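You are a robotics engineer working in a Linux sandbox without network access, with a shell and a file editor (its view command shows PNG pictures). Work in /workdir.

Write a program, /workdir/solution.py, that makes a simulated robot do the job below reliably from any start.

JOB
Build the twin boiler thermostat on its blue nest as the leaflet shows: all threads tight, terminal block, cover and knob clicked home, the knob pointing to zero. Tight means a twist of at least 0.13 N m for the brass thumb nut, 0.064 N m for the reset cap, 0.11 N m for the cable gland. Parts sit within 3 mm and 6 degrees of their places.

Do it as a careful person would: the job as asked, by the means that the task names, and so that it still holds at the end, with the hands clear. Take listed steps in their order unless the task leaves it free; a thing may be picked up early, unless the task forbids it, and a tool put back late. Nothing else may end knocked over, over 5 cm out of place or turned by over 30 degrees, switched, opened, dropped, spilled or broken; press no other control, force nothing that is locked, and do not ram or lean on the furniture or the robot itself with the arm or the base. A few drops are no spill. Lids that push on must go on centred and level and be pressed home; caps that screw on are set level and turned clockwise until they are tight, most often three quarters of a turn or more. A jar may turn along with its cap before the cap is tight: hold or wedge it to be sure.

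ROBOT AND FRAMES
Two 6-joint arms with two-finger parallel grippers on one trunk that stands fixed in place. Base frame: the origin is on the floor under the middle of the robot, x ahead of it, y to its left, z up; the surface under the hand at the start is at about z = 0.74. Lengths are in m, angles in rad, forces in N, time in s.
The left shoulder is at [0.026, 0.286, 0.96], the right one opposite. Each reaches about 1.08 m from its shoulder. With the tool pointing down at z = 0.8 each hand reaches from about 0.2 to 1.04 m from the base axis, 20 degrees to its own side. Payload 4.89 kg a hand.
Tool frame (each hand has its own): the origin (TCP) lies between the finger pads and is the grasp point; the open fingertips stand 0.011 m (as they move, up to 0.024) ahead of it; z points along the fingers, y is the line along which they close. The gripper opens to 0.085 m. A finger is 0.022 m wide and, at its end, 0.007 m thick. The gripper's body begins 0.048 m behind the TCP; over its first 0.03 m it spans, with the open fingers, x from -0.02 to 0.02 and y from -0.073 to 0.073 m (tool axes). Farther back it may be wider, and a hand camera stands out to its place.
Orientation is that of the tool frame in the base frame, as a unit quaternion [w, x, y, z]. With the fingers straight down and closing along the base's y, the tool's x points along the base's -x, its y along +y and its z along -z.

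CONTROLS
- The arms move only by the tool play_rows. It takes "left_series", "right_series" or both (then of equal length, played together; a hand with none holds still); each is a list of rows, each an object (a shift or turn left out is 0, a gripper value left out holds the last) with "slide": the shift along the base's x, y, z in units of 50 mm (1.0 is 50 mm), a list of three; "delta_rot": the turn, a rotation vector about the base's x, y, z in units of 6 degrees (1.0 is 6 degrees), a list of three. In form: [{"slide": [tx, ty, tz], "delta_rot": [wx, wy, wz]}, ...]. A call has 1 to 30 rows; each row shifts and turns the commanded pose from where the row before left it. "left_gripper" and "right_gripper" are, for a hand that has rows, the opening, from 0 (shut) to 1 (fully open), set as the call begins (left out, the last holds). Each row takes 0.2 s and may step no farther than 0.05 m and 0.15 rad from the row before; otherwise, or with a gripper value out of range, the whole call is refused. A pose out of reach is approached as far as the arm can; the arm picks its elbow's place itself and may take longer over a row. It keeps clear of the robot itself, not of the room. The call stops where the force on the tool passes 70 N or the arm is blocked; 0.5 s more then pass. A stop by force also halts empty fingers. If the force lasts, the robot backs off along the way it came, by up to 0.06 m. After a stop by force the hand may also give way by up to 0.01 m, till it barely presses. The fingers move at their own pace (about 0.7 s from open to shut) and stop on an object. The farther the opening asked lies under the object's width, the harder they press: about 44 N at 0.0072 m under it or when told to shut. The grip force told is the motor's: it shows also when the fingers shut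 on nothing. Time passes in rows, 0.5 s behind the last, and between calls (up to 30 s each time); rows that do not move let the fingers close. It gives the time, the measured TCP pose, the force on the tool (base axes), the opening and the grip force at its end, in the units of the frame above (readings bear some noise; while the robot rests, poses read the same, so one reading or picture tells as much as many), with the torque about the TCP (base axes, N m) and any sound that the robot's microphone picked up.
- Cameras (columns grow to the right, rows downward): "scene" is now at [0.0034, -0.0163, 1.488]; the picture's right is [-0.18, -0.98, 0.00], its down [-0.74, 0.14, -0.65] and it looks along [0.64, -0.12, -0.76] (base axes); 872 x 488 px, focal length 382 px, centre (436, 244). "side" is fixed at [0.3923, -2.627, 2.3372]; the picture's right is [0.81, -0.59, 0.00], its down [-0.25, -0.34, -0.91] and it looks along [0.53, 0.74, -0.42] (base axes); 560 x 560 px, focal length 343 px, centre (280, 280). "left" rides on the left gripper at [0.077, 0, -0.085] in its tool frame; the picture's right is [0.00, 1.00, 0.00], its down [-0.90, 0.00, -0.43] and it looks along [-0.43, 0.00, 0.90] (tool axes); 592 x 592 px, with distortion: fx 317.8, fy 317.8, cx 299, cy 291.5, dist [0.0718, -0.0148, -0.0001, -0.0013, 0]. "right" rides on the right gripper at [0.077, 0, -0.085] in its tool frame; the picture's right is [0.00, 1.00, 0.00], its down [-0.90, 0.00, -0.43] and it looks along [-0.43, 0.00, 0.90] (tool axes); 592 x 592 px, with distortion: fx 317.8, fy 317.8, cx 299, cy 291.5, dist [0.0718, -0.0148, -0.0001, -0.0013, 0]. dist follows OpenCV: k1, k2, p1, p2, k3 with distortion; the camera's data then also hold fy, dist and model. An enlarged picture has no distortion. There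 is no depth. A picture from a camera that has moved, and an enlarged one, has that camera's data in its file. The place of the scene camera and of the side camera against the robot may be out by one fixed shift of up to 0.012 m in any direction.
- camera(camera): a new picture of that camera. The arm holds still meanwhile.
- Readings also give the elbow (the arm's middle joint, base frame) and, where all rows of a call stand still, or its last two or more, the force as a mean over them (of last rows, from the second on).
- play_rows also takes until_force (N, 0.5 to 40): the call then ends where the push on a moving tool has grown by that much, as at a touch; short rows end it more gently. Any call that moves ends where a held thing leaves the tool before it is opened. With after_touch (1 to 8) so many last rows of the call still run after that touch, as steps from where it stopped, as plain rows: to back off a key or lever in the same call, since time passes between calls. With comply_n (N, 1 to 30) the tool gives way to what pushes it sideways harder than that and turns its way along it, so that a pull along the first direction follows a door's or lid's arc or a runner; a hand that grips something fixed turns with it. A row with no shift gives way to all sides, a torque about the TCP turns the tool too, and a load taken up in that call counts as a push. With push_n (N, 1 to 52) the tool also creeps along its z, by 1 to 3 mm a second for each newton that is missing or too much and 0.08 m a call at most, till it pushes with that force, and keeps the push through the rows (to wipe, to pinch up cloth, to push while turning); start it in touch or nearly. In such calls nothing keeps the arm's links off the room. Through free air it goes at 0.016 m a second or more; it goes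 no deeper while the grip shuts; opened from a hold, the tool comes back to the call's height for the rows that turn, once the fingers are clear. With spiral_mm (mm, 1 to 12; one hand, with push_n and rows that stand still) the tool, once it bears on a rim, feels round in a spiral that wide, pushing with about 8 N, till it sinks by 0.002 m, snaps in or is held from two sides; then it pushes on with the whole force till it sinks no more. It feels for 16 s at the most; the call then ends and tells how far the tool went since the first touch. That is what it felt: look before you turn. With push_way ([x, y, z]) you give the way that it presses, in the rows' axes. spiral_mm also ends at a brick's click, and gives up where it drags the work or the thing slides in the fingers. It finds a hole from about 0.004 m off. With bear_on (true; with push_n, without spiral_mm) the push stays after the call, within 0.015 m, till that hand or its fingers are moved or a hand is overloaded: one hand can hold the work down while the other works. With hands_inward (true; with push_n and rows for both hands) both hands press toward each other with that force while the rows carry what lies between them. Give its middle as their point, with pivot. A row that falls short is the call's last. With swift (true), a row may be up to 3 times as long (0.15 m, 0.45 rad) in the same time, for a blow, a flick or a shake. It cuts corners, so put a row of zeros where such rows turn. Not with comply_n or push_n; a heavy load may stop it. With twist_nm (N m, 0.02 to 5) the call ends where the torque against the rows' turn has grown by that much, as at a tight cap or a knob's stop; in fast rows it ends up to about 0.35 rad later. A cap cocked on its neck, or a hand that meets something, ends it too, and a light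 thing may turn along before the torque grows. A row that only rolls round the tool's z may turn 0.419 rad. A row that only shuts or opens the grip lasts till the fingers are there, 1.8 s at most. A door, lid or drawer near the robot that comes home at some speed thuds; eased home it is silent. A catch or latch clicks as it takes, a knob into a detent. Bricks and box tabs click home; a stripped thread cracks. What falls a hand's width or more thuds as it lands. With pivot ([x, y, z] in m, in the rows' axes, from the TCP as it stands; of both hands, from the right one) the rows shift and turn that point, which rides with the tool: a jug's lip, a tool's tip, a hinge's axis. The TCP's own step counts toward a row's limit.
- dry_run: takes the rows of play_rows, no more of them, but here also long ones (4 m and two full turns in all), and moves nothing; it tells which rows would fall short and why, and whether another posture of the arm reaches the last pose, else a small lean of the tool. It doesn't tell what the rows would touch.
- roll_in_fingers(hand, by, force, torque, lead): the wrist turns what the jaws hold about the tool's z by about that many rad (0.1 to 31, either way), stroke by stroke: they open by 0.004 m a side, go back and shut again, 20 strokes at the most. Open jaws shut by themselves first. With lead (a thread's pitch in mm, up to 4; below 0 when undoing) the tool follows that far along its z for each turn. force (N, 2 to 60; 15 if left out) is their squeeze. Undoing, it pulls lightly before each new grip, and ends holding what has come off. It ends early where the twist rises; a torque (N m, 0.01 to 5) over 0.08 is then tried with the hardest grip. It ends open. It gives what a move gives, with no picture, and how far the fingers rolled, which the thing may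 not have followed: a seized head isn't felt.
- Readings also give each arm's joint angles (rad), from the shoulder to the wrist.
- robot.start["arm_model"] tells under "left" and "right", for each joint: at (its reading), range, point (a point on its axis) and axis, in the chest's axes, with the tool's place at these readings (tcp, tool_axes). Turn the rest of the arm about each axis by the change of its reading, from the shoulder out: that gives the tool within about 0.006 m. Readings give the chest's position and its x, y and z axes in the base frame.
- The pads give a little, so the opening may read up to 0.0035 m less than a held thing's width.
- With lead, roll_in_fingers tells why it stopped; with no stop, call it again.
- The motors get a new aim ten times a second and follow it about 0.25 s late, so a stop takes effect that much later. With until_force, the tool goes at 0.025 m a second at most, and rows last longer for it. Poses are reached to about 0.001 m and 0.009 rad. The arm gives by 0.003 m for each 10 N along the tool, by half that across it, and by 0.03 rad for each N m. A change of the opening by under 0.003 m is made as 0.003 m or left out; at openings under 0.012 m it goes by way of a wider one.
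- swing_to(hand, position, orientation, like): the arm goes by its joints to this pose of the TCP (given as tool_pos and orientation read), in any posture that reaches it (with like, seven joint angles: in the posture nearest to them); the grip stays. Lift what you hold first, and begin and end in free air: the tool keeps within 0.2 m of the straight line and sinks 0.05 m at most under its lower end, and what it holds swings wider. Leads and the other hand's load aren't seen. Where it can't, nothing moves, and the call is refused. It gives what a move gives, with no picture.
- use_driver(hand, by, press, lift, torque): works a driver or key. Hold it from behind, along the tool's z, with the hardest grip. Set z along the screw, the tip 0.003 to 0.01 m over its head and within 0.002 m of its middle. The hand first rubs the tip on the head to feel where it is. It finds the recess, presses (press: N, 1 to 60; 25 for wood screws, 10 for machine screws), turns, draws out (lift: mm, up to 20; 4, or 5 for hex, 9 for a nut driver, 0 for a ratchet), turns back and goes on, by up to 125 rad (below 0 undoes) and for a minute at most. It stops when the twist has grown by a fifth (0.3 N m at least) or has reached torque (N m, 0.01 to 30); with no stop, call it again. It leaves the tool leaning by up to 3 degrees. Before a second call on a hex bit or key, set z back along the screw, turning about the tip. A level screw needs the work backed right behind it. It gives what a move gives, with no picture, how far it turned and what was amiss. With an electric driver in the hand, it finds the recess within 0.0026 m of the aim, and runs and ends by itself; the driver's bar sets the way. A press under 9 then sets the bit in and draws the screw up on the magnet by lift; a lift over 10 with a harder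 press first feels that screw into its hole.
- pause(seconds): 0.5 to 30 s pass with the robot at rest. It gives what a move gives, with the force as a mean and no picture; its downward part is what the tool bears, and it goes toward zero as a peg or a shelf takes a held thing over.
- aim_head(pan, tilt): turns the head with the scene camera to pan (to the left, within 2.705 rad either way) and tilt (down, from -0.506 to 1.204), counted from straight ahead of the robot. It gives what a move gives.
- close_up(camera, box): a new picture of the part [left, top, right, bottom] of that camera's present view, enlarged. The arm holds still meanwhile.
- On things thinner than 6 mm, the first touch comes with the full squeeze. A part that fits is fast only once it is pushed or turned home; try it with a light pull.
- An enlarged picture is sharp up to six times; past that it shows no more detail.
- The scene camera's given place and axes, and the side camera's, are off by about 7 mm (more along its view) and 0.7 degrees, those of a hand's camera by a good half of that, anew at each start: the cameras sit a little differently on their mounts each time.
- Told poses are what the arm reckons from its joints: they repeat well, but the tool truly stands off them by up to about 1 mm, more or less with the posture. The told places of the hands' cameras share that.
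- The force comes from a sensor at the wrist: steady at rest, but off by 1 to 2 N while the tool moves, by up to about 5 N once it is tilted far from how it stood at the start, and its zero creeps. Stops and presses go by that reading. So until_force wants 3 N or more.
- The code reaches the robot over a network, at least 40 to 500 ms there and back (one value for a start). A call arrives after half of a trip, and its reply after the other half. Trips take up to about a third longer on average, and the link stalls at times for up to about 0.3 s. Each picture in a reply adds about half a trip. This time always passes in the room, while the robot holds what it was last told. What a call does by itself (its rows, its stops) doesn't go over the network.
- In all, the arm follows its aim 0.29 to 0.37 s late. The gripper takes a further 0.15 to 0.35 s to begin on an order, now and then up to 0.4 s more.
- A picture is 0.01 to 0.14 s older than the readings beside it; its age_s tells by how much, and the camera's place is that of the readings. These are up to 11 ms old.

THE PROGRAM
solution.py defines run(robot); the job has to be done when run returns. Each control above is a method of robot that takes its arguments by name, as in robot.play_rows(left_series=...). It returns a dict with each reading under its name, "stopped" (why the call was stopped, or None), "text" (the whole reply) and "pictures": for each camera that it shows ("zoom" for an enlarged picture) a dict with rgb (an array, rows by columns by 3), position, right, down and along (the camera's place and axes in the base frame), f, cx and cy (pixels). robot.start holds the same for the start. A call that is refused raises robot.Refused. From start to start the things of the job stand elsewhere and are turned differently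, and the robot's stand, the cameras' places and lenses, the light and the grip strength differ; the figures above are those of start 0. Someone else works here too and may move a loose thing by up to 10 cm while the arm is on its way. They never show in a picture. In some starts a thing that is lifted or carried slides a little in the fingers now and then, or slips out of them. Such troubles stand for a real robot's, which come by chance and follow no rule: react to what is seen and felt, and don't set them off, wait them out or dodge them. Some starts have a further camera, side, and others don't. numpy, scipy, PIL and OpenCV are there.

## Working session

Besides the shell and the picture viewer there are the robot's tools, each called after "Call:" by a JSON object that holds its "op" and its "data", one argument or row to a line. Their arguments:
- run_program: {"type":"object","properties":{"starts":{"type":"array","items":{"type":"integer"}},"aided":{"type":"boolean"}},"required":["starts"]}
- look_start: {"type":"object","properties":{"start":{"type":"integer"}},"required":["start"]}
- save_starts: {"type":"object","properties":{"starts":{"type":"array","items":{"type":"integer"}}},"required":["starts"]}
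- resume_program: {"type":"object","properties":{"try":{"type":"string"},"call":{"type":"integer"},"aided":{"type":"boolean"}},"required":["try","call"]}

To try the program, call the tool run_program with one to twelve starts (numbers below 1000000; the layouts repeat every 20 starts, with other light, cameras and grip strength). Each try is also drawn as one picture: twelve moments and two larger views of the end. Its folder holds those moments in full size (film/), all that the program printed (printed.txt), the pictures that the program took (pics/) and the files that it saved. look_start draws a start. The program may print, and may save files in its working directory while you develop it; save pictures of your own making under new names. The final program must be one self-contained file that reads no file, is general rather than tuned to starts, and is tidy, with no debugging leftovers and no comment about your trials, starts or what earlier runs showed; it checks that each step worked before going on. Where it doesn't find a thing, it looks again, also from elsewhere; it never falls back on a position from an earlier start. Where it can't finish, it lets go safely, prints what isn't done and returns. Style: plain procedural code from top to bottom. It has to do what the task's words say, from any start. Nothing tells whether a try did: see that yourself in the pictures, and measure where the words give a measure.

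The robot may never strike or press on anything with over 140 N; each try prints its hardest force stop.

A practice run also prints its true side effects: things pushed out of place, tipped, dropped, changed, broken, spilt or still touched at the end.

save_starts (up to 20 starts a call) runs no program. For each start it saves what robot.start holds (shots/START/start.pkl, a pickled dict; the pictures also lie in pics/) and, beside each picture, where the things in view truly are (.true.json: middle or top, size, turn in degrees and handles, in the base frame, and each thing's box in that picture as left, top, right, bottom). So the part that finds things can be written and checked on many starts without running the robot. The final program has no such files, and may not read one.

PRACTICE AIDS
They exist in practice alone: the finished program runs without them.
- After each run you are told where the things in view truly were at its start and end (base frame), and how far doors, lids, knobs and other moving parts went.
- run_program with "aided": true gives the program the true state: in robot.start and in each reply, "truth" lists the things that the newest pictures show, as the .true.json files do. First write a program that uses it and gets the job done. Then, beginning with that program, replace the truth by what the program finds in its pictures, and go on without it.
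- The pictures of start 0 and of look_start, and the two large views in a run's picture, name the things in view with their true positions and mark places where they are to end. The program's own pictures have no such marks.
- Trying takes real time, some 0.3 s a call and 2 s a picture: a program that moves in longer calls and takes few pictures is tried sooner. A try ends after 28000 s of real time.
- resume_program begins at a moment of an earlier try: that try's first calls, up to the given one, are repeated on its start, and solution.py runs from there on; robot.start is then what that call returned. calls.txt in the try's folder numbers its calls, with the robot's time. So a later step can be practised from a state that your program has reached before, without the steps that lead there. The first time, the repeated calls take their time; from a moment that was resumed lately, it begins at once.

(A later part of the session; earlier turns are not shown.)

```bash
cd /workdir && cat src/50_find.py src/65_look.py
```

```text
# ---------------------------------------------------------------- searching pictures for a model

DIRECTIONS, UPSIDE_DOWN = 8, np.array([np.pi, 0, 0])
COLOURS = ('blue', 'red', 'green', 'brass', 'copper', 'cream', 'white', 'grey', 'steel', 'dark', 'bench', 'paper')
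PALE = ('cream', 'white', 'grey', 'steel', 'dark', 'paper')
CREAM = {camera: np.array([225.0, 215.0, 187.0]) for camera in MOUNT_ERROR}


def edge_maps(view, slack):
    """For each direction of edge, how clearly (in per cent) one runs within slack pixels; shrunk by half the slack."""
    if view.whole is not None:
        lines = cv2.dilate(view.lines, np.ones((slack + 3, slack + 3)))[::slack // 2, ::slack // 2]
        return edge_maps(view.whole, slack) >> lines.astype(np.int8)
    if slack in view.cache:
        return view.cache[slack]
    tensor, size, maps = gradients(view.rgb, 0.8 if slack <= 2 else 1.5), 2 * slack - 1, []
    for a in 2 * np.pi * np.arange(DIRECTIONS) / DIRECTIONS:
        power = np.maximum(tensor @ np.float32([1.8 * np.cos(a), 1.8 * np.sin(a), -0.8]), 0)
        clear = cv2.dilate(power / (power + 15 ** 2), np.ones((size, size)))[::slack // 2, ::slack // 2]
        maps.append((100 * cv2.blur(clear, (3, 3)) - 50 * cv2.blur(clear, (15, 15))).astype(np.int8))
    return view.cache.setdefault(slack, np.array(maps)) if slack > 2 else np.array(maps)


def taken_maps(view):
    """For each of COLOURS, the pixels in which a known thing accounts for it; at half size."""
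    return np.unpackbits(view.taken, axis=0, count=len(COLOURS)).view(np.int8)


def ramp(x, zero, one):
    return np.clip((x - zero) / (one - zero), 0, 1)


def colour_maps(view):
    """For each of COLOURS, how much (in per cent) each pixel looks like it; at half size."""
    if view.whole is not None:
        return colour_maps(view.whole) >> taken_maps(view)
    if 'colours' not in view.cache:
        cream = CREAM[view.camera]
        soft = np.log(cv2.blur(view.rgb, (3, 3))[::2, ::2] / cream.astype(np.float32) + 0.037)
        a, b, light = soft[..., 0] - soft[..., 1], soft[..., 2] - soft[..., 1], soft.mean(axis=2)
        blue = ramp(b - a, 0.35, 0.6)
        neutral = ramp(b, -0.02, 0.05) * ramp(a, 0.15, 0.05) * (1 - blue)
        maps = {'blue': blue,
                'red': ramp(a, 0.3, 0.55) * ramp(b + 0.45 * a, -0.08, 0.06),
                'green': ramp(a + b, -0.6, -0.9) * ramp(a, -0.3, -0.5),
                'brass': ramp(b, -0.22, -0.4) * ramp(a, -0.2, -0.05) * ramp(a + 0.35 * b, 0.12, 0.02),
                'copper': ramp(a, 0.12, 0.28) * ramp(b + 0.45 * a, 0, -0.1) * ramp(a + 0.35 * b, 0, 0.1),
                'cream': ramp(light, -0.8, -0.45) * ramp(np.abs(a) + np.abs(b), 0.24, 0.14),
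                'white': ramp(light, -0.7, -0.35) * ramp(np.abs(a) + np.abs(b - 0.06), 0.24, 0.14),
                'grey': neutral * ramp(light, -1.7, -1.2),
                'steel': neutral,
                'dark': ramp(light, -1.0, -1.4) * ramp(b, -0.1, -0.02) * (1 - blue),
                'bench': ramp(a + b, -0.04, -0.14) * ramp(light, -0.3, -0.6),
                'paper': ramp(a + b, -0.14, -0.04) * ramp(light, -1.3, -0.8)}
        view.cache['colours'] = np.array([100 * maps[colour] for colour in COLOURS], np.int8)
    return view.cache['colours']


def spread_directions(count):
    height, around = 1 - (2 * np.arange(count) + 1) / count, np.pi * (3 - np.sqrt(5)) * np.arange(count)
    return np.column_stack([np.sqrt(1 - height ** 2) * np.cos(around), np.sqrt(1 - height ** 2) * np.sin(around), height])


SIGHTS = spread_directions(200)


def template(model, sight):
    """What shows from one of the standard directions: edge samples with tangents, then surface samples with colours."""
    if sight not in model.templates:
        eye = model.middle + SIGHTS[sight] * (0.3 + model.radius)
        edges = facing_edges(model, eye)
        edges = edges[~hidden(model, model.points[edges], eye)]
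        lengths = np.cumsum(model.weights[edges] * np.linalg.norm(np.cross(model.tangents[edges], SIGHTS[sight]), axis=1))
        edges = edges[np.searchsorted(lengths, (np.arange(120) + 0.5) / 120 * lengths[-1])]
        skin = np.flatnonzero(model.normals @ SIGHTS[sight] > 0.25)
        skin = skin[::len(skin) // 300 + 1]
        skin = skin[~hidden(model, model.skin[skin], eye)]
        skin = skin[np.linspace(0, len(skin) - 1, 60).astype(int)]
        paints = np.argmax(model.colours[skin, None] == COLOURS, axis=1)
        model.templates[sight] = np.block([[model.points[edges].T, model.skin[skin].T],
                                           [model.tangents[edges].T, np.tile(paints, (3, 1))]]).astype(np.float32)
    return model.templates[sight]


def summed(maps, layers, u, v, offsets):
    """Means over each row of samples with the samples moved by each offset, and the share of them that lies in the maps."""
    rows, columns = maps.shape[1:]
    valid = (u > 1) & (u < columns - 2) & (v > 1) & (v < rows - 2)
    places = np.where(valid, (layers * rows + (v + 0.5).astype(int)) * columns + (u + 0.5).astype(int), -maps.size)
    maps.flat[0] = 0
    sums = [maps.take(places + offset, mode='clip').sum(axis=1, dtype=np.int32) for offset in np.round(offsets).astype(int) @ [1, columns]]
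    return np.column_stack(sums) / (100 * u.shape[1]), valid.mean(axis=1, keepdims=True)


def scan(model, poses, view, shrink, maps, offsets, stride):
    """How well the model's edges, and its colours, agree with a picture's maps, for each pose under each offset."""
    local, n = (inverse(eye_pose(view)) @ poses).astype(np.float32), 120 // stride
    rots = local[:, :3, :3]
    middles = rots @ model.middle + local[:, :3, 3]
    sights, which = np.unique(np.argmin((middles[:, None] @ rots)[:, 0] @ SIGHTS.T, axis=1), return_inverse=True)
    samples = np.array([template(model, sight)[:, ::stride] for sight in sights])[which]
    points, tangents = rots @ samples[:, :3] + local[:, :3, 3:], rots @ samples[:, 3:, :n]
    x, y = points[:, 0] / points[:, 2], points[:, 1] / points[:, 2]
    across = np.arctan2(x[:, :n] * tangents[:, 2] - tangents[:, 0], tangents[:, 1] - y[:, :n] * tangents[:, 2])
    u, v = x * float(view.f) + float(view.centre[0]), y * float(view.f) + float(view.centre[1])
    bins = np.round(across / np.pi * DIRECTIONS).astype(int) % DIRECTIONS
    return (summed(maps[0], bins, u[:, :n] / shrink, v[:, :n] / shrink, offsets / shrink),
            summed(maps[1], samples[:, 3, n:].astype(int), u[:, n:] / 2, v[:, n:] / 2, offsets / 2))


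def square_of_shifts(radius, step, heights=(0.0,)):
    steps = np.arange(-round(radius / step), round(radius / step) + 1) * step
    return np.array([(x, y, z) for x in steps for y in steps for z in heights])


def agreement(model, poses, views, slack, shifts, stride):
    """How well each pose, under each shift, agrees with the pictures."""
    sums, counts = np.zeros((2, len(poses), len(shifts)), np.float32), np.zeros((2, len(poses), 1), np.float32)
    for view in views:
        middles = apply(inverse(eye_pose(view)), poses[:, :3, :3] @ model.middle + poses[:, :3, 3])
        near = np.flatnonzero(inside(view, pixels(view, middles), -0.5 * model.radius * view.f / 0.4) & (middles[:, 2] > 0.05))
        if not len(near):
            continue
        middle = middles[near].mean(axis=0)
        offsets = pixels(view, middle + shifts @ eye_pose(view)[:3, :3]) - pixels(view, middle)
        shrink = 2 ** int(np.clip(np.round(np.log2(slack * view.f / middle[2])), 1, 5) - 1)
        maps = edge_maps(view, 2 * shrink), colour_maps(view)
        for some in np.array_split(near, len(near) // 1000 + 1):
            for i, (means, shares) in enumerate(scan(model, poses[some], view, shrink, maps, offsets, stride)):
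                sums[i, some] += means
                counts[i, some] += shares
    return sums[0] / (counts[0] + 0.3) + 0.6 * sums[1] / (counts[1] + 0.3)


def ranked(model, poses, views, slack, shifts=np.zeros((1, 3)), stride=1):
    """Each pose under its best shift, those that agree best with the pictures first."""
    poses = np.asarray(poses)
    scores = agreement(model, poses, views, slack, shifts, stride)
    best = np.argsort(-scores.max(axis=1))[:25000]
    poses = poses[best].astype(float)
    poses[:, :3, 3] += shifts[scores[best].argmax(axis=1)]
    return poses


def distinct(kind, poses, gap, count):
    """The first so many of these poses that lie more than gap apart."""
    marks = kind.model.middle + kind.model.radius * np.eye(3)[2 * kind.round:] * np.array([[1], [-1]])[:, None]
    marks = np.clip(marks.reshape(-1, 3), kind.model.low, kind.model.high)
    places, chosen, left = marks @ poses[:, :3, :3].transpose(0, 2, 1) + poses[:, None, :3, 3], [], np.arange(len(poses))
    while len(left) and len(chosen) < count:
        chosen.append(left[0])
        left = left[np.abs(places[left] - places[left[0]]).max(axis=(1, 2)) > gap]
    return poses[chosen]


def climbed(model, poses, views, step):
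    """These poses, each improved by trying ever smaller random changes; the best first."""
    rng, arms = np.random.default_rng(0), np.linalg.norm((model.high - model.low) * (1 - np.eye(3)), axis=1) / 2
    for size in step * np.array([1, 1, 0.7, 0.7, 0.5, 0.5, 0.35]):
        changes = np.tile(np.eye(4), (60, 1, 1))
        moves = rng.normal(0, size, (59, 6)) * (rng.random((59, 6)) < 0.5)
        changes[1:, :3, :3] = Rotation.from_rotvec(moves[:, :3] / arms).as_matrix()
        changes[1:, :3, 3] = moves[:, 3:] * np.maximum(1, (model.high - model.low) / 0.06) + model.middle - changes[1:, :3, :3] @ model.middle
        tries = poses[:, None] @ changes
        scores = agreement(model, tries.reshape(-1, 4, 4), views, size, np.zeros((1, 3)), 2).reshape(tries.shape[:2])
        poses = tries[np.arange(len(poses)), scores.argmax(axis=1)]
    return ranked(model, poses, views, 0.35 * step)


def best_shift(model, poses, views, radius, step):
    return ranked(model, poses, views, 0.7 * step, square_of_shifts(radius, step))[0]


def share_in_view(view, model, pose):
    local = apply(inverse(eye_pose(view)) @ pose, model.cloud[::len(model.cloud) // 40 + 1])
    return np.mean(inside(view, pixels(view, local)))


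def sampled_skin(view, model, pose, others):
    """Pixel places and colours of some of the model's surface samples that this picture shows."""
    local = inverse(eye_pose(view)) @ pose
    skin = np.flatnonzero(dot(model.normals, unit(inverse(local)[:3, 3] - model.skin)) > 0.3)
    skin = skin[::len(skin) // 400 + 1]
    skin = skin[unblocked(view, model, pose, model.skin[skin], others)]
    return pixels(view, apply(local, model.skin[skin])), model.colours[skin]


def colour_score(kind, pose, views, others):
    """How far the pictures show a part's colours where they should be; small patches count for more than their size.
    A part without a telling colour, which mirrors its surroundings, gets a middling score."""
    if kind.marks[0][0] is None:
        return 0.5
    sums, counts = np.zeros(len(COLOURS)), np.zeros(len(COLOURS))
    for view in views:
        uv, colours = sampled_skin(view, kind.model, pose, others)
        layers, (columns, rows) = np.argmax(colours[:, None] == COLOURS, axis=1), np.round(uv / 2).astype(int).T
        np.add.at(sums, layers, colour_maps(view)[layers, rows, columns] / 100)
        np.add.at(counts, layers, 1)
    return np.sum(sums / np.sqrt(counts + 1e-9)) / (np.sqrt(counts).sum() + 1)


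def unexplained(view, known):
    """The picture with the colours and edges that the known things account for toned down."""
    taken, lines = np.zeros(colour_maps(view).shape, np.uint8), np.zeros(view.rgb.shape[:2], np.uint8)
    for model, pose in known + view.blockers:
        local = inverse(eye_pose(view)) @ pose
        middle = apply(local, model.middle)
        if model is BACK_PANEL or not inside(view, pixels(view, middle), -2 * view.f * model.radius / max(middle[2], 0.05)):
            continue
        for corners, paint in zip(model.slabs, model.paints):
            hull = cv2.convexHull(np.round(pixels(view, apply(local, corners)) / 2).astype(np.int32))
            cv2.fillConvexPoly(taken[COLOURS.index(paint)], hull, 1)
        uv = pixels(view, apply(local, model.points[facing_edges(model, inverse(local)[:3, 3])]))
        columns, rows = np.round(uv[inside(view, uv)]).astype(int).T
        lines[rows, columns] = 1
    pale, grow = [COLOURS.index(colour) for colour in PALE], 2 * int(view.f / 900 + 1) + 1
    taken[pale] = taken[pale].max(axis=0)
    taken = np.array([cv2.dilate(mask, np.ones((grow, grow))) for mask in taken])
    return SimpleNamespace(**{**vars(view), 'whole': view, 'lines': lines, 'taken': np.packbits(taken, axis=0)})


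def colour_spots(views, colour, size, heights, low, high):
    """Places over a part of the bench where the pictures agree on this colour."""
    pitch, layer = max(3 * MM, size / 4), COLOURS.index(colour)
    columns, rows = ((high - low) / pitch).astype(int) + 1
    votes = np.zeros((len(heights), rows, columns, 2), np.float32)
    for view in views:
        taken = taken_maps(view)
        shown = cv2.dilate(colour_maps(view.whole)[layer] * (1 - taken[layer]) / np.float32(100), np.ones((3, 3)))
        layers = np.dstack([shown, np.maximum(1 - 0.8 * taken.max(axis=0), shown)]).astype(np.float32)
        lens = np.array([[view.f, 0, view.centre[0]], [0, view.f, view.centre[1]], [0, 0, 2]])
        for vote, height in zip(votes, heights):
            plane = (inverse(eye_pose(view)) @ cell.nest @ frame(pos=(*low, height)))[:3, [0, 1, 3]] * [pitch, pitch, 1]
            vote += cv2.warpPerspective(layers, lens @ plane, (columns, rows), flags=cv2.INTER_LINEAR | cv2.WARP_INVERSE_MAP)
    agreed = votes[..., 0] / (votes[..., 1] + 0.1 + 0.05 * min(len(views), 10))
    agreed = np.array([cv2.GaussianBlur(level, (0, 0), size / pitch / 3) for level in agreed])
    levels, j, i = np.nonzero(agreed > max(0.2, 0.4 * agreed.max()))
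    places, strength = np.column_stack([low[0] + i * pitch, low[1] + j * pitch, heights[levels]]), agreed[levels, j, i]
    spots = []
    while len(places) and len(spots) < np.clip(0.25 / size, 6, 24):
        spots.append(places[strength.argmax()])
        distance = np.linalg.norm(places - spots[-1], axis=1)
        keep = distance > max(6 * MM, size * 0.6)
        places, strength = places[keep], (strength * np.where(distance < 20 * MM + size, 0.88, 1))[keep]
    return apply(cell.nest, np.reshape(spots, (-1, 3)))


def orientations(kind, anyhow):
    """Ways in which a part of this kind is likely to lie; with anyhow, all ways."""
    model, tilts = kind.model, np.radians(np.arange(0, 181, 3))
    gap = np.clip(model.radius / 7, 3.5 * MM, 12 * MM) * (1.5 if anyhow else 1)
    ups = np.column_stack([np.sin(tilts), 0 * tilts, np.cos(tilts)]) if kind.round else spread_directions(2000)
    leans = np.arccos(np.clip((ups @ kind.rests.T).max(axis=1), -1, 1))
    ups = np.concatenate([kind.rests, ups[np.argsort(leans)][:np.sum(anyhow | (leans < kind.lean))]])
< truncated lines 257-335 >
    The score is zero if they don't, if it is sunk into other things, or if it has more air than that around it."""
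    near = views_of(kind.model, pose, views)
    pose, edges = fit_pose(kind.model, pose, near, reach, [0.005] * 3 + [0.15] * 3, known)
    pose = flipped(kind, pose, UPSIDE_DOWN * (kind.name in REVERSIBLE and pose[2, 2] < 0))
    colours = colour_score(kind, pose, near, known)
    likely = edges > 0.15 and (colours > 0.2 or edges > 0.6) and overlap(kind.model, pose, known) < sunk \
        and overlap(kind.model, pose, [thing for thing in known if thing[0] is not LEAFLET]) > -air
    return SimpleNamespace(pose=pose, edges=edges, colours=colours,
                           score=(edges + 0.5 * colours) * (likely and not known_already(kind, pose, known)))


def flipped(kind, pose, flip):
    """The pose with the part turned about its own middle."""
    return pose @ frame(turn(flip), kind.model.middle - turn(flip) @ kind.model.middle)


def polished(kind, fit, views, known, air):
    """The best of a fit, of its close neighbours and of the same turned end for end."""
    model, step, fits = kind.model, np.clip(kind.model.radius / 15, MM, 3 * MM), [fit]
    wobbles = [np.zeros(3), *(sign * 2.5 * step / model.radius * axis for axis in np.eye(3) for sign in (-1, 1))]
    for flip in kind.flips:
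        poses = [flipped(kind, flipped(kind, fit.pose, flip), wobble) for wobble in wobbles]
        shifts = square_of_shifts(3 * step, step, step * np.arange(-2, 3))
        pose = ranked(model, poses, views_of(model, fit.pose, views), step, shifts)[0]
        fits.append(judged(kind, pose, views, known, 2 * step, air=air))
    return max(fits, key=lambda other: other.score)


def search(kind, views, low, high, known, anyhow=False):
    """The fit of a part of this kind that lies on a part of the bench and isn't among the known things, or None."""
    fits, air = [], 4 * MM if anyhow else np.inf
    poses = candidates(kind, [unexplained(view, known) for view in views], low, high, known, anyhow)[:1000]
    for pose in distinct(kind, poses, (0.3 if anyhow else 0.5) * kind.model.radius, 30 if anyhow else 10):
        fits.append(judged(kind, pose, views, known, np.clip(kind.model.radius / 6, 3 * MM, 8 * MM), air=air))
        if len(fits) >= 4 + 6 * anyhow and any(fit.score and fit.edges > 0.4 + 0.1 * anyhow for fit in fits):
            break
    best = max(fits, key=lambda fit: fit.score, default=None)
    if best and best.score:
        best = polished(kind, best, views, known, air)
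        return best if best.edges > 0.33 else None
    return None


# ---------------------------------------------------------------- keeping track of the parts

OUTLOOKS = {0: [(x, 20) for x in (-400, -150, 100, 350)], 90: [(x, -40) for x in (330, 0, -350)],
            180: [(x, 20) for x in (-400, -150, 100, 350)]}


def new_part(kind):
    """last: where it was, while its pose is unknown. shunned: grasps that failed. touched: when it was last handled."""
    return SimpleNamespace(kind=kind, pose=None, last=None, seated=False, tumbled=False, shunned=[], pushed=np.zeros(3),
                           misses=0, stuck=0, slides=0, jams=0, presses=0, touched=0.0)


def loose_parts():
    return [part for part in cell.parts if part.pose is not None and not part.seated]


def lose(part):
    """Give up on where a part was thought to be."""
    part.last, part.pose = part.pose, None
    part.misses += 1


def refit(kind, pose, views, reach, spread, others=()):
    """As fit_pose, but a round part keeps its roll."""
    new, score = fit_pose(kind.model, pose, views, reach, spread, others)
    return (frame(aligning(pose[:3, 2], new[:3, 2]) @ pose[:3, :3], new[:3, 3]) if kind.round else new), score


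def settled(kind, pose, others):
    """The pose set exactly on one of the part's sides if it lies that way on the bench, and whether that is a flat face."""
    model, now = kind.model, pose[2, :3]
    side = nearest_side(kind, pose)
    up = np.append(side[0] * unit(now[:2]), side[2]) if kind.round else side
    leeway = min(0.1, 1.2 * MM / model.radius) * (1 + 1.5 * (gap_to(model, pose, others) > 2 * MM))
    if apply(pose, model.corners)[:, 2].min() > cell.table + 1.8 * MM or angle(up, now) > leeway:
        return pose, False
    middle = apply(pose, model.middle)
    pose = on_bench(model, pose[:3, :3] @ aligning(up, now), np.append(middle[:2], cell.table))
    return pose, np.abs(side[2] if kind.round else side).max() > 0.9999


def fitted(part, pose, views, reach):
    """How well the pictures bear out that a part lies about like this, and its pose as refined on them."""
    kind, others = part.kind, obstacles(part)
    pose, flat = settled(kind, pose, others)
    height, tilt = 0.0001 if flat or base_of(part) else 0.001, 0.002 if flat else 0.04
    pose, score = refit(kind, pose, views, reach, [0.003, 0.003, height, tilt, tilt, 0.08], others)
    likely = (score > 0.6 or colour_score(kind, pose, views, others) > 0.15) and not known_already(kind, pose, others)
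    return score * likely, pose


def nudged(part, views):
    """The pose that suits the pictures best, of those that a part has after it was pushed or has rolled a little."""
    model, middle = part.kind.model, frame(pos=apply(part.pose, part.kind.model.middle))
    step, views = np.clip(model.radius / 12, MM, 2 * MM), [unexplained(view, obstacles(part)) for view in views]
    poses = [middle @ at(yaw=k * 1.5 * step / model.radius) @ inverse(middle) @ part.pose for k in range(-10, 11)]
    return ranked(model, poses, views, step, square_of_shifts(0.02, step))[0]


def right_way_up(kind, pose, views):
    """The pose of a nut or cap that stands on end, turned over if need be: only its underside shows a ring."""
    if kind.name not in UNDERSIDES or abs(pose[2, 2]) < 0.7:
        return pose
    downward, upright = sorted([pose, flipped(kind, pose, UPSIDE_DOWN)], key=lambda way: way[2, 2])
    _, ring = fit_pose(UNDERSIDES[kind.name], downward, views, MM, [0.0003, 0.0003, 0.0001, 0.001, 0.001, 0.001])
    return downward if ring > 0.35 else upright


def relocate(part, views, reach, least, roam=False):
    """Fit a part to new pictures where it was last seen; with roam, also flipped or a little way off. Tells whether it is there."""
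    (best, pose), either_way = fitted(part, part.pose, views, reach), part.kind.name in (*REVERSIBLE, *UNDERSIDES)
    flips = [*part.kind.flips[1:] * (not part.kind.round), *[UPSIDE_DOWN] * (part.tumbled and not either_way)]
    guesses = [flipped(part.kind, part.pose, flip) for flip in flips if flip.any()] if roam else []
    for guess in guesses + ([nudged(part, views)] if roam and best < 0.62 else []):
        score, other = fitted(part, guess, views, reach)
        if score - 0.07 > best:
            best, pose = score - 0.07, other
    if best > least:
        part.pose = right_way_up(part.kind, pose, views) if roam and part.tumbled else pose
    return best > least


def in_sight(part, view):
    """Whether a fair share of a part shows in this picture, past the things around it."""
    shown, whole = (len(sampled_skin(view, part.kind.model, part.pose, others)[0]) for others in (obstacles(part), []))
    return shown > 0.3 * whole


def outlook(hand, target, distance, heading, slant=32):
    """A viewpoint onto target, with the heading against the nest's x; angles in degrees."""
    heading = np.arctan2(cell.nest[1, 0], cell.nest[0, 0]) + np.radians(heading)
    return good_viewpoint(hand, target, distance, heading, np.radians(slant))


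def nearest_hands(place):
    return sorted(SIDE, key=lambda hand: np.linalg.norm(place - arm_base(hand)) - 0.15 * (hand == cell.working))


def bench_pictures():
    """Pictures of the whole bench from three directions, new ones each time, and closer ones of the nest."""
    views, swing, cell.looks = [], (0, 35, -35, 18, -18)[cell.looks % 5], cell.looks + 1
    for hand, (heading, places) in product(SIDE, OUTLOOKS.items()):
        for x, y in places:
            poses = {other: outlook(other, (cell.nest @ at(x + swing, y))[:3, 3], 0.385, heading + swing) for other in SIDE}
            able = [other for other in list(SIDE)[::1 if x < 0 else -1] if poses[other] is not None]
            if able[:1] == [hand] and travel(hand, poses[hand], FULL_GAP):
                views += [hand_picture(hand, column, 206, 158) for column in (158, 434)]
        for model, place in (cell.fixtures['nest'], cell.fixtures['rack']):
            pose = outlook(hand, apply(place, model.middle), 0.27, heading + swing, 35)
            if pose is not None and travel(hand, pose, FULL_GAP):
                views.append(picture_of(hand, apply(place, model.corners), 0.015))
                break
    return views


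def pictures_around(place, radius):
    """Pictures of a part of the bench from three or four directions, new ones each time."""
    views, headings, cell.looks = [], [37 * cell.looks + turned for turned in (0, 90, 180, 270)], cell.looks + 1
    for hand in nearest_hands(place):
        poses = {heading: outlook(hand, place, 0.19 + 0.9 * radius, heading, 32 + 12 * (heading // 90 % 2))
                 for heading in headings if len(views) < 3}
        poses = [(posture(hand, pose[None])[0][0, 5], heading, pose) for heading, pose in poses.items() if pose is not None]
        for _, heading, pose in sorted(poses, key=lambda entry: entry[0]):
            if travel(hand, pose, FULL_GAP):
                views.append(picture_of(hand, [place], 1.1 * radius))
                headings.remove(heading)
    return views


def take_stock(views, low, high, wanted=None):
    """Check the loose parts that these pictures show well, and search a part of the bench for the missing ones."""
    for part in loose_parts():
        model, others = part.kind.model, obstacles(part)
        near = [view for view in views_of(model, part.pose, views)
                if len(sampled_skin(view, model, part.pose, others)[0]) > 0.2 * min(len(model.skin), 1000)]
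        if len(near) > 1 and not relocate(part, near, 3 * MM, 0.33):
            lose(part)
    for part in 2 * cell.parts:
        if part.pose is None and part is not wanted:
            fit = search(part.kind, views, low, high, obstacles())
            if fit:
                part.pose, part.last = fit.pose, None


def likely_poses(part):
    """Where a lost part may well be: in one of its holders, in the seat that is next, or where it was last."""
    name, seat = STEPS[sum(other.seated for other in cell.parts)]
    return [cell.fixtures[holder][1] @ place for holder, place in part.kind.holders] \
        + [cell.nest @ ON_NEST @ seat] * (name == part.kind.name) + [part.last] * (part.last is not None)


def look_closer(part):
    """Make sure of the pose of a part that was found again, with pictures of its own if it lies on other things."""
    kind, others = part.kind, obstacles(part)
    if apply(part.pose, kind.model.corners)[:, 2].min() > cell.table + 0.02:
        views = pictures_around(apply(part.pose, kind.model.middle), max(kind.model.radius, 0.05))
        fit = judged(kind, part.pose, views, others, 5 * MM)
        part.pose = fit.pose if fit.score and fit.edges > 0.33 else part.pose
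    part.pose = settled(kind, part.pose, others)[0]


def look_for(part):
    """Look again for a part, however it lies: around where it was last, then over the whole bench."""
    kind, fits = part.kind, []
    for doubt, radius in zip((0, 0.04, 0.08), (0.13, 0.24, None) if part.last is not None and part.misses < 4 else (None,)):
        if radius:
            middle = apply(inverse(cell.nest) @ part.last, kind.model.middle)[:2]
            views = pictures_around(apply(cell.nest, [*middle, 0.07 if np.all(np.abs(middle) < (0.14, 0.08)) else 0.02]), radius)
            low, high = np.maximum(middle - radius, WHOLE_BENCH[0]), np.minimum(middle + radius, WHOLE_BENCH[1])
        else:
            views, (low, high) = bench_pictures(), WHOLE_BENCH
        take_stock(views, low, high, part)
        for pose in likely_poses(part):
            fit = len(views_of(kind.model, pose, views)) > 1 and judged(kind, pose, views, obstacles(), 4 * MM, np.inf)
            fits += [(fit.score - doubt, fit)] if fit and fit.score and fit.edges > 0.42 else []
        for anyhow in (False, True):
            if not any(fit.edges > 0.62 for _, fit in fits) or part.tumbled:
                fit = search(kind, views, low, high, obstacles(), anyhow)
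                fits += [(fit.score - doubt - 0.05 * anyhow, fit)] if fit else []
        if any(fit.edges > 0.47 or fit.score > 0.75 for _, fit in fits):
            break
    part.pose, part.last = max(fits, key=lambda entry: entry[0])[1].pose if fits else None, None
    if fits:
        look_closer(part)


def sight_nest():
    """Find the nest roughly with the head's camera, then with a hand's. Gives the head's picture, or None."""
    for pan in (None, 0, 0.5, -0.5):
        if pan is not None:
            travel('left', park_pose('left'))
            order('aim_head', pan=pan, tilt=0.85)
            order('camera', camera='scene')
        scene = make_view(cell.reading['pictures']['scene'], 'scene')
        nest = find_nest(scene)
        if nest is None:
            continue
        set_nest(nest)
        for hand, heading in product(nearest_hands(nest[:3, 3]), (90, 45, 135)):
            pose = outlook(hand, nest[:3, 3], 0.45, heading)
            seen = find_nest(hand_picture(hand, 296, 200, 200)) if pose is not None and travel(hand, pose, FULL_GAP) else None
            if seen is not None and angle(seen[:3, 0], nest[:3, 0]) < 0.3 and np.linalg.norm((seen - nest)[:3, 3]) < 0.08:
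                set_nest(seen)
                return scene
    return None


def survey_bench():
    """Find the nest, calibrate the hands' cameras on it, and find the leaflet and the parts. Tells whether that worked."""
    scene, views = sight_nest(), []
    if scene is None:
        return False
    for _ in range(3):
        views += bench_pictures()
        nests, bends, scores = zip(*[calibrate(hand, [view for view in views if view.camera == hand]) for hand in SIDE])
        if min(scores) > 0.35:
            break
    else:
        return False
    mean = (nests[0] + nests[1]) / 2
    set_nest(frame(turn(UP * np.arctan2(mean[1, 0], mean[0, 0])), (*mean[:2, 3], cell.table)))
    for hand, seen, bend in zip(SIDE, nests, bends):
        cell.bend[hand], cell.offset[hand] = bend, cell.nest[:3, 3] - seen[:3, 3]
        cell.drift[hand] = cell.drift[hand] + cell.offset[hand]
        own = [view for view in views if view.camera == hand]
        for view in own:
            view.told = shifted(view.told, cell.offset[hand])
        balance(hand, own)
    cell.walls = [(LEAFLET, find_leaflet([*views, scene])), (BACK_PANEL, cell.nest)]
    cell.parts = [new_part(kind) for kind in KINDS.values() for name, _ in STEPS if name == kind.name]
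    take_stock(views, *WHOLE_BENCH)
    return True
```

```bash
cd /workdir && sed -n 252,340p src/50_find.py && cat src/30_edges.py
```

```text
    model, tilts = kind.model, np.radians(np.arange(0, 181, 3))
    gap = np.clip(model.radius / 7, 3.5 * MM, 12 * MM) * (1.5 if anyhow else 1)
    ups = np.column_stack([np.sin(tilts), 0 * tilts, np.cos(tilts)]) if kind.round else spread_directions(2000)
    leans = np.arccos(np.clip((ups @ kind.rests.T).max(axis=1), -1, 1))
    ups = np.concatenate([kind.rests, ups[np.argsort(leans)][:np.sum(anyhow | (leans < kind.lean))]])
    rots, chosen = np.array([aligning(up, UP) for up in ups]), []
    while len(rots):
        chosen.append(rots[0])
        moves = (rots - rots[0]) @ (model.corners - model.middle)[::len(model.corners) // 60 + 1].T
        rots = rots[np.linalg.norm(moves, axis=1).max(axis=1) > gap]
    spins = np.array([turn(UP * yaw) for yaw in np.linspace(0, 2 * np.pi, round(2 * np.pi * model.radius / gap), endpoint=False)])
    return np.concatenate([spins[:1 if kind.round and abs(rot[2, 2]) > 0.999 else None] @ rot for rot in chosen])


def apart(kind, a, b):
    """The farthest that a corner of the part's box lies from itself between two poses, turns that change nothing aside."""
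    corners = np.array([kind.model.low, kind.model.high, kind.model.middle + [0, 0, kind.model.radius / 2]])
    corners, turns = (corners * [0, 0, 1], kind.turns[:1]) if kind.round else (corners, kind.turns)
    return min(np.linalg.norm(apply(a @ turned, corners) - apply(b, corners), axis=1).max() for turned in turns)


def gap_to(model, pose, things):
    """How far the model is from the nearest of these things, up to 5 mm; below zero, how deep it reaches into one."""
    points = apply(pose, model.cloud[::len(model.cloud) // 300 + 1])
    return min(clearance(other, apply(inverse(place), points), 5 * MM).min() for other, place in things)


def overlap(model, pose, things):
    """How deep the model reaches into the bench or any of these things."""
    return max(cell.table - apply(pose, model.corners)[:, 2].min(), -gap_to(model, pose, things))


def marked_poses(kind, mark, views, low, high, known, anyhow):
    """Poses that put a mark of the part on the spots that have its colour (or, with none, anywhere), the likeliest first."""
    model, (colour, size, marks) = kind.model, mark
    rots = orientations(kind, anyhow)
    rots, marks = np.repeat(rots, len(marks), axis=0), np.tile(marks, (len(rots), 1))
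    drops = dot(rots[:, 2], marks) - np.min(rots[:, 2] @ model.corners.T, axis=1)
    skyline = skylines(known, model.radius)[0] - cell.table if anyhow else np.zeros(GRID_SIZE)
    rises, step = np.minimum(skyline, 0.16) + 0.016, np.clip(size / 5, 2.5 * MM, 5 * MM)
    x, y = np.meshgrid(np.arange(low[0], high[0], 9 * MM), np.arange(low[1], high[1], 9 * MM))
    region = apply(cell.nest, np.column_stack([x.ravel(), y.ravel(), 0 * x.ravel()]))
    if colour:
        heights = np.arange(max(drops.min() - size / 4, 2 * MM), drops.max() + rises[grid_index(region)].max(), max(4 * MM, size / 2))
        spots = colour_spots(views, colour, size, heights, low, high)
        shifts = square_of_shifts(max(size / 3, step), step, (-step, 0, step))
    else:
        spots = region + (drops[0] + rises[grid_index(region)][:, None] - 0.016) * UP
        spots = np.unique(np.concatenate([spots, region + drops[0] * UP]), axis=0)
        rots, drops, shifts = rots[:1], drops[:1], square_of_shifts(3 * MM, 3 * MM, (0, 3 * MM))
    for other, place in known:
        spots = spots[clearance(other, apply(inverse(place), spots), MM) > -MM]
    air = spots[:, None, 2] - cell.table - drops
    i, j = np.nonzero((air > -6 * MM - size / 2) & (air < rises[grid_index(spots)][:, None]))
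    poses = np.tile(np.eye(4, dtype=np.float32), (len(i), 1, 1))
    poses[:, :3, :3] = rots.astype(np.float32)[j]
    poses[:, :3, 3] = spots[i] - dot(rots, marks[:, None])[j] - np.minimum(air[i, j, None], 0) * UP
    if len(poses) * len(shifts) > 25000 * (1 + 7 * anyhow):
        slack = max(2.2 * step, anyhow * model.radius / 9)
        poses = ranked(model, poses, views, slack, stride=3)[:25000 * (1 + 7 * anyhow) // len(shifts)]
    return ranked(model, poses, views, step, shifts) if len(poses) else poses


def candidates(kind, views, low, high, known, anyhow):
    """Poses in which a part of this kind may lie on a part of the bench, the likeliest first."""
    if not anyhow:
        return marked_poses(kind, kind.marks[0], views, low, high, known, False)
    step = np.clip(kind.model.radius / 8, 2 * MM, 8 * MM)
    poses = np.concatenate([distinct(kind, marked_poses(kind, mark, views, low, high, known, True), 2 * step, 100) for mark in kind.marks])
    return climbed(kind.model, poses, views, step) if len(poses) else poses


def views_of(model, pose, views, count=7):
    """The pictures that show most of a thing."""
    shares = np.array([share_in_view(view, model, pose) for view in views])
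    return [views[i] for i in np.argsort(-shares, kind='stable')[:count] if shares[i] > 0.25]


def known_already(kind, pose, known):
    return any(model is kind.model and apart(kind, pose, place) < 5 * MM for model, place in known)


def judged(kind, pose, views, known, reach, sunk=4 * MM, air=np.inf):
    """The pose fitted to the pictures, and how well they bear it out.
    The score is zero if they don't, if it is sunk into other things, or if it has more air than that around it."""
    near = views_of(kind.model, pose, views)
    pose, edges = fit_pose(kind.model, pose, near, reach, [0.005] * 3 + [0.15] * 3, known)
    pose = flipped(kind, pose, UPSIDE_DOWN * (kind.name in REVERSIBLE and pose[2, 2] < 0))
    colours = colour_score(kind, pose, near, known)
# ---------------------------------------------------------------- fitting models to the edges in pictures


def make_view(picture, camera):
    told = frame(np.column_stack([picture['right'], picture['down'], picture['along']]), picture['position'])
    return SimpleNamespace(rgb=picture['rgb'], f=picture['f'], centre=np.array([picture['cx'], picture['cy']]) - 0.5,
                           told=told, camera=camera, blockers=[], cache={}, whole=None)


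def eye_pose(view):
    return view.told @ MOUNT_ERROR[view.camera]


def pixels(view, local):
    """Pixel places of points given in the camera's frame."""
    return view.centre + view.f * local[..., :2] / np.maximum(local[..., 2:], 1e-3)


def inside(view, uv, margin=2.0):
    return np.all((uv > margin) & (uv < np.array(view.rgb.shape[1::-1]) - 1 - margin), axis=-1)


def lookup(image, uv):
    return cv2.remap(image, np.ascontiguousarray(uv, np.float32), None, cv2.INTER_LINEAR,
                     borderMode=cv2.BORDER_REPLICATE)


def gradients(rgb, blur):
    """Per pixel, the colour change as a structure tensor (xx - yy, 2 xy, xx + yy), in grey levels per edge."""
    soft, mean = cv2.GaussianBlur(rgb.astype(np.float32), (0, 0), blur), np.full(3, 1 / 3, np.float32)
    gain = float(np.hypot(blur, 1.0) * 2.5 / 8) ** 2 * 110 / (soft @ mean + 30)
    gx, gy = (cv2.Sobel(soft, cv2.CV_32F, i, 1 - i) for i in (1, 0))
    xx, yy, xy = (a * b @ mean * gain for a, b in ((gx, gx), (gy, gy), (gx, gy)))
    return cv2.merge([xx - yy, 2 * xy, xx + yy])


def gradients_at(view, blur, uv):
    """The gradients at these pixel places, worked out on the piece of the picture that holds them."""
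    left, top = np.maximum(uv.min(axis=(0, 1)) - 3 * blur - 2, 0).astype(int)
    right, bottom = (uv.max(axis=(0, 1)) + 3 * blur + 4).astype(int)
    return lookup(gradients(view.rgb[top:bottom, left:right], blur), uv - (left, top))


def screened(view, model, pose, points, others):
    """Which of the model's points are hidden by itself, by the gripper or by the other things."""
    eye, world, result = eye_pose(view)[:3, 3], apply(pose, points), np.zeros(len(points), bool)
    middle = apply(pose, model.middle) - eye
    for other, place in [(model, pose), *view.blockers, *others]:
        centre = place[:3, :3] @ other.middle + place[:3, 3] - eye
        apart = centre - middle * min(max(centre @ middle / (middle @ middle), 0), 1)
        if apart @ apart < (other.radius + model.radius) ** 2 and not result.all():
            back = inverse(place)
            result[~result] = hidden(other, apply(back, world[~result]), apply(back, eye))
    return result


def unblocked(view, model, pose, points, others):
    """Which of the model's points lie in the picture and are hidden by nothing."""
    seen = inside(view, pixels(view, apply(inverse(eye_pose(view)) @ pose, points)))
    seen[seen] = ~screened(view, model, pose, points[seen], others)
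    return seen


def facing_edges(model, eye):
    """The edge samples that are an outline or a sharp crease as seen from the eye (in the model's frame)."""
    front = np.einsum('nkj,nj->nk', model.faces, eye - model.points) > 0
    return np.flatnonzero((front[:, 0] != front[:, 1]) | (model.sharp & front[:, 0]))


def edge_normals(view, local, points, tangents):
    uv = pixels(view, apply(local, points))
    along = (pixels(view, apply(local, points + 0.1 * MM * tangents)) - uv) / (0.1 * MM)
    return uv, unit(along[:, ::-1] * [1, -1]), np.linalg.norm(along, axis=1)


def match_edges(view, model, pose, reach, others=()):
    """For each visible edge sample, the picture's edges that lie within reach across it."""
    local = inverse(eye_pose(view)) @ pose
    chosen = facing_edges(model, inverse(local)[:3, 3])
    full = model.weights[chosen].sum()
    chosen = chosen[unblocked(view, model, pose, model.points[chosen], others)]
    if len(chosen) < 8:
        return None
    points = model.points[chosen]
    uv, normals, stretch = edge_normals(view, local, points, model.tangents[chosen])
    scale = view.f / apply(local, model.middle)[2]
    step = max(reach * scale / 12, 0.4)
    offsets = np.arange(-13, 14) * step
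    tensor = gradients_at(view, 0.8 if step < 0.9 else 1.5 if step < 2 else 3.0, uv[:, None] + offsets[None, :, None] * normals[:, None])
    across = tensor[..., 0] * (normals[:, :1] ** 2 - normals[:, 1:] ** 2) + tensor[..., 1] * 2 * normals[:, :1] * normals[:, 1:]
    profile = np.sqrt(np.maximum(1.8 * across - 0.8 * tensor[..., 2], 0))
    before, middle, after = profile[:, :-2], profile[:, 1:-1], profile[:, 2:]
    peaks = np.where((middle >= before) & (middle > after), middle, 0)
    places = offsets[1:-1] + step * np.clip(0.5 * (after - before) / np.maximum(2 * middle - before - after, 1e-6), -0.5, 0.5)
    best = np.argsort(-peaks, axis=1)[:, :4]
    peaks = np.take_along_axis(peaks, best, axis=1)
    return SimpleNamespace(
        view=view, chosen=chosen, full=full, points=points, normals=normals, scale=scale,
        targets=np.sum(uv * normals, axis=1)[:, None] + np.take_along_axis(places, best, axis=1),
        strength=peaks ** 2 / (peaks ** 2 + 12.0 ** 2) * (0.5 + 0.5 * peaks / (peaks[:, :1] + 1e-6)),
        weights=model.weights[chosen] * np.minimum(stretch / scale, 1))


def across_edges(match, local):
    return np.sum(pixels(match.view, apply(local, match.points)) * match.normals, axis=1)


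def assign(match, now, width):
    """Soft assignment of samples to picture edges: the pull on each (m) and how far it is to be trusted."""
    off = (match.targets - now[:, None]) / match.scale
    liking = match.strength * np.exp(-0.5 * (off / max(width, 0.8 / match.scale)) ** 2)
    total = liking.sum(axis=1)
    return (liking * off).sum(axis=1) / (total + 1e-9), match.weights * total / (total + 0.25), liking.max(axis=1)


def solve(matches, locate, x, spread, width):
    """Gauss-Newton on x, where locate(x, match) is the model's pose in that match's camera and x is about zero +- spread."""
    now = [across_edges(m, locate(x, m)) for m in matches]
    slopes = [np.column_stack([across_edges(m, locate(x + 1e-5 * e, m)) - base for e in np.eye(len(x))]) / (1e-5 * m.scale)
              for m, base in zip(matches, now)]
    change = np.zeros(len(x))
    for share in (1.0, 0.8, 0.65, 0.5, 0.5):
        lhs, rhs = np.diag(1 / spread ** 2), -(x + change) / spread ** 2
        for match, base, slope in zip(matches, now, slopes):
            pull, trust, _ = assign(match, base + slope @ change * match.scale, width * share)
            trust = trust * min(0.25, 40 / match.weights.sum()) / max(0.25 * MM, width * share, 1 / match.scale) ** 2
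            lhs += slope.T @ (slope * trust[:, None])
            rhs += slope.T @ (pull * trust)
        change += np.linalg.solve(lhs, rhs)
    return x + change


def edge_score(matches, locate, width=0.4 * MM):
    """The share of the visible edges that the pictures bear out."""
    found = sum(m.weights @ assign(m, across_edges(m, locate(m)), width)[2] for m in matches)
    return found / max(sum(m.weights.sum() for m in matches), 0.3 * matches[0].full)


def fit_group(things, pivot, views, reach, spread, others=()):
    """The motion that brings rigidly joined things onto the pictures' edges, and how well they then agree.
    spread holds the doubt in their given poses, along and about the pivot's axes."""
    spread, x, tails = np.asarray(spread, float), np.zeros(6), [inverse(pivot) @ pose for _, pose in things]

    def locate(values, match):
        return match.head @ twist(values) @ match.tail

    while True:
        moved, matches = [(model, pivot @ twist(x) @ tail) for (model, _), tail in zip(things, tails)], []
        for view, (i, (model, pose)) in product(views, enumerate(moved)):
            match = match_edges(view, model, pose, reach, [*others, *moved[:i], *moved[i + 1:]])
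            if match:
                match.head, match.tail = inverse(eye_pose(view)) @ pivot, tails[i]
                matches.append(match)
        if not matches:
            return np.eye(4), 0.0
        x = solve(matches, locate, x, spread, reach / 2.2)
        if reach < 0.8 * MM:
            return pivot @ twist(x) @ inverse(pivot), edge_score(matches, lambda m: locate(x, m))
        reach /= 2


def fit_pose(model, pose, views, reach, spread, others=()):
    """A pose refined on the pictures' edges, and how well they bear it out."""
    motion, score = fit_group([(model, pose)], frame(pos=apply(pose, model.middle)), views, reach, spread, others)
    return motion @ pose, score
```

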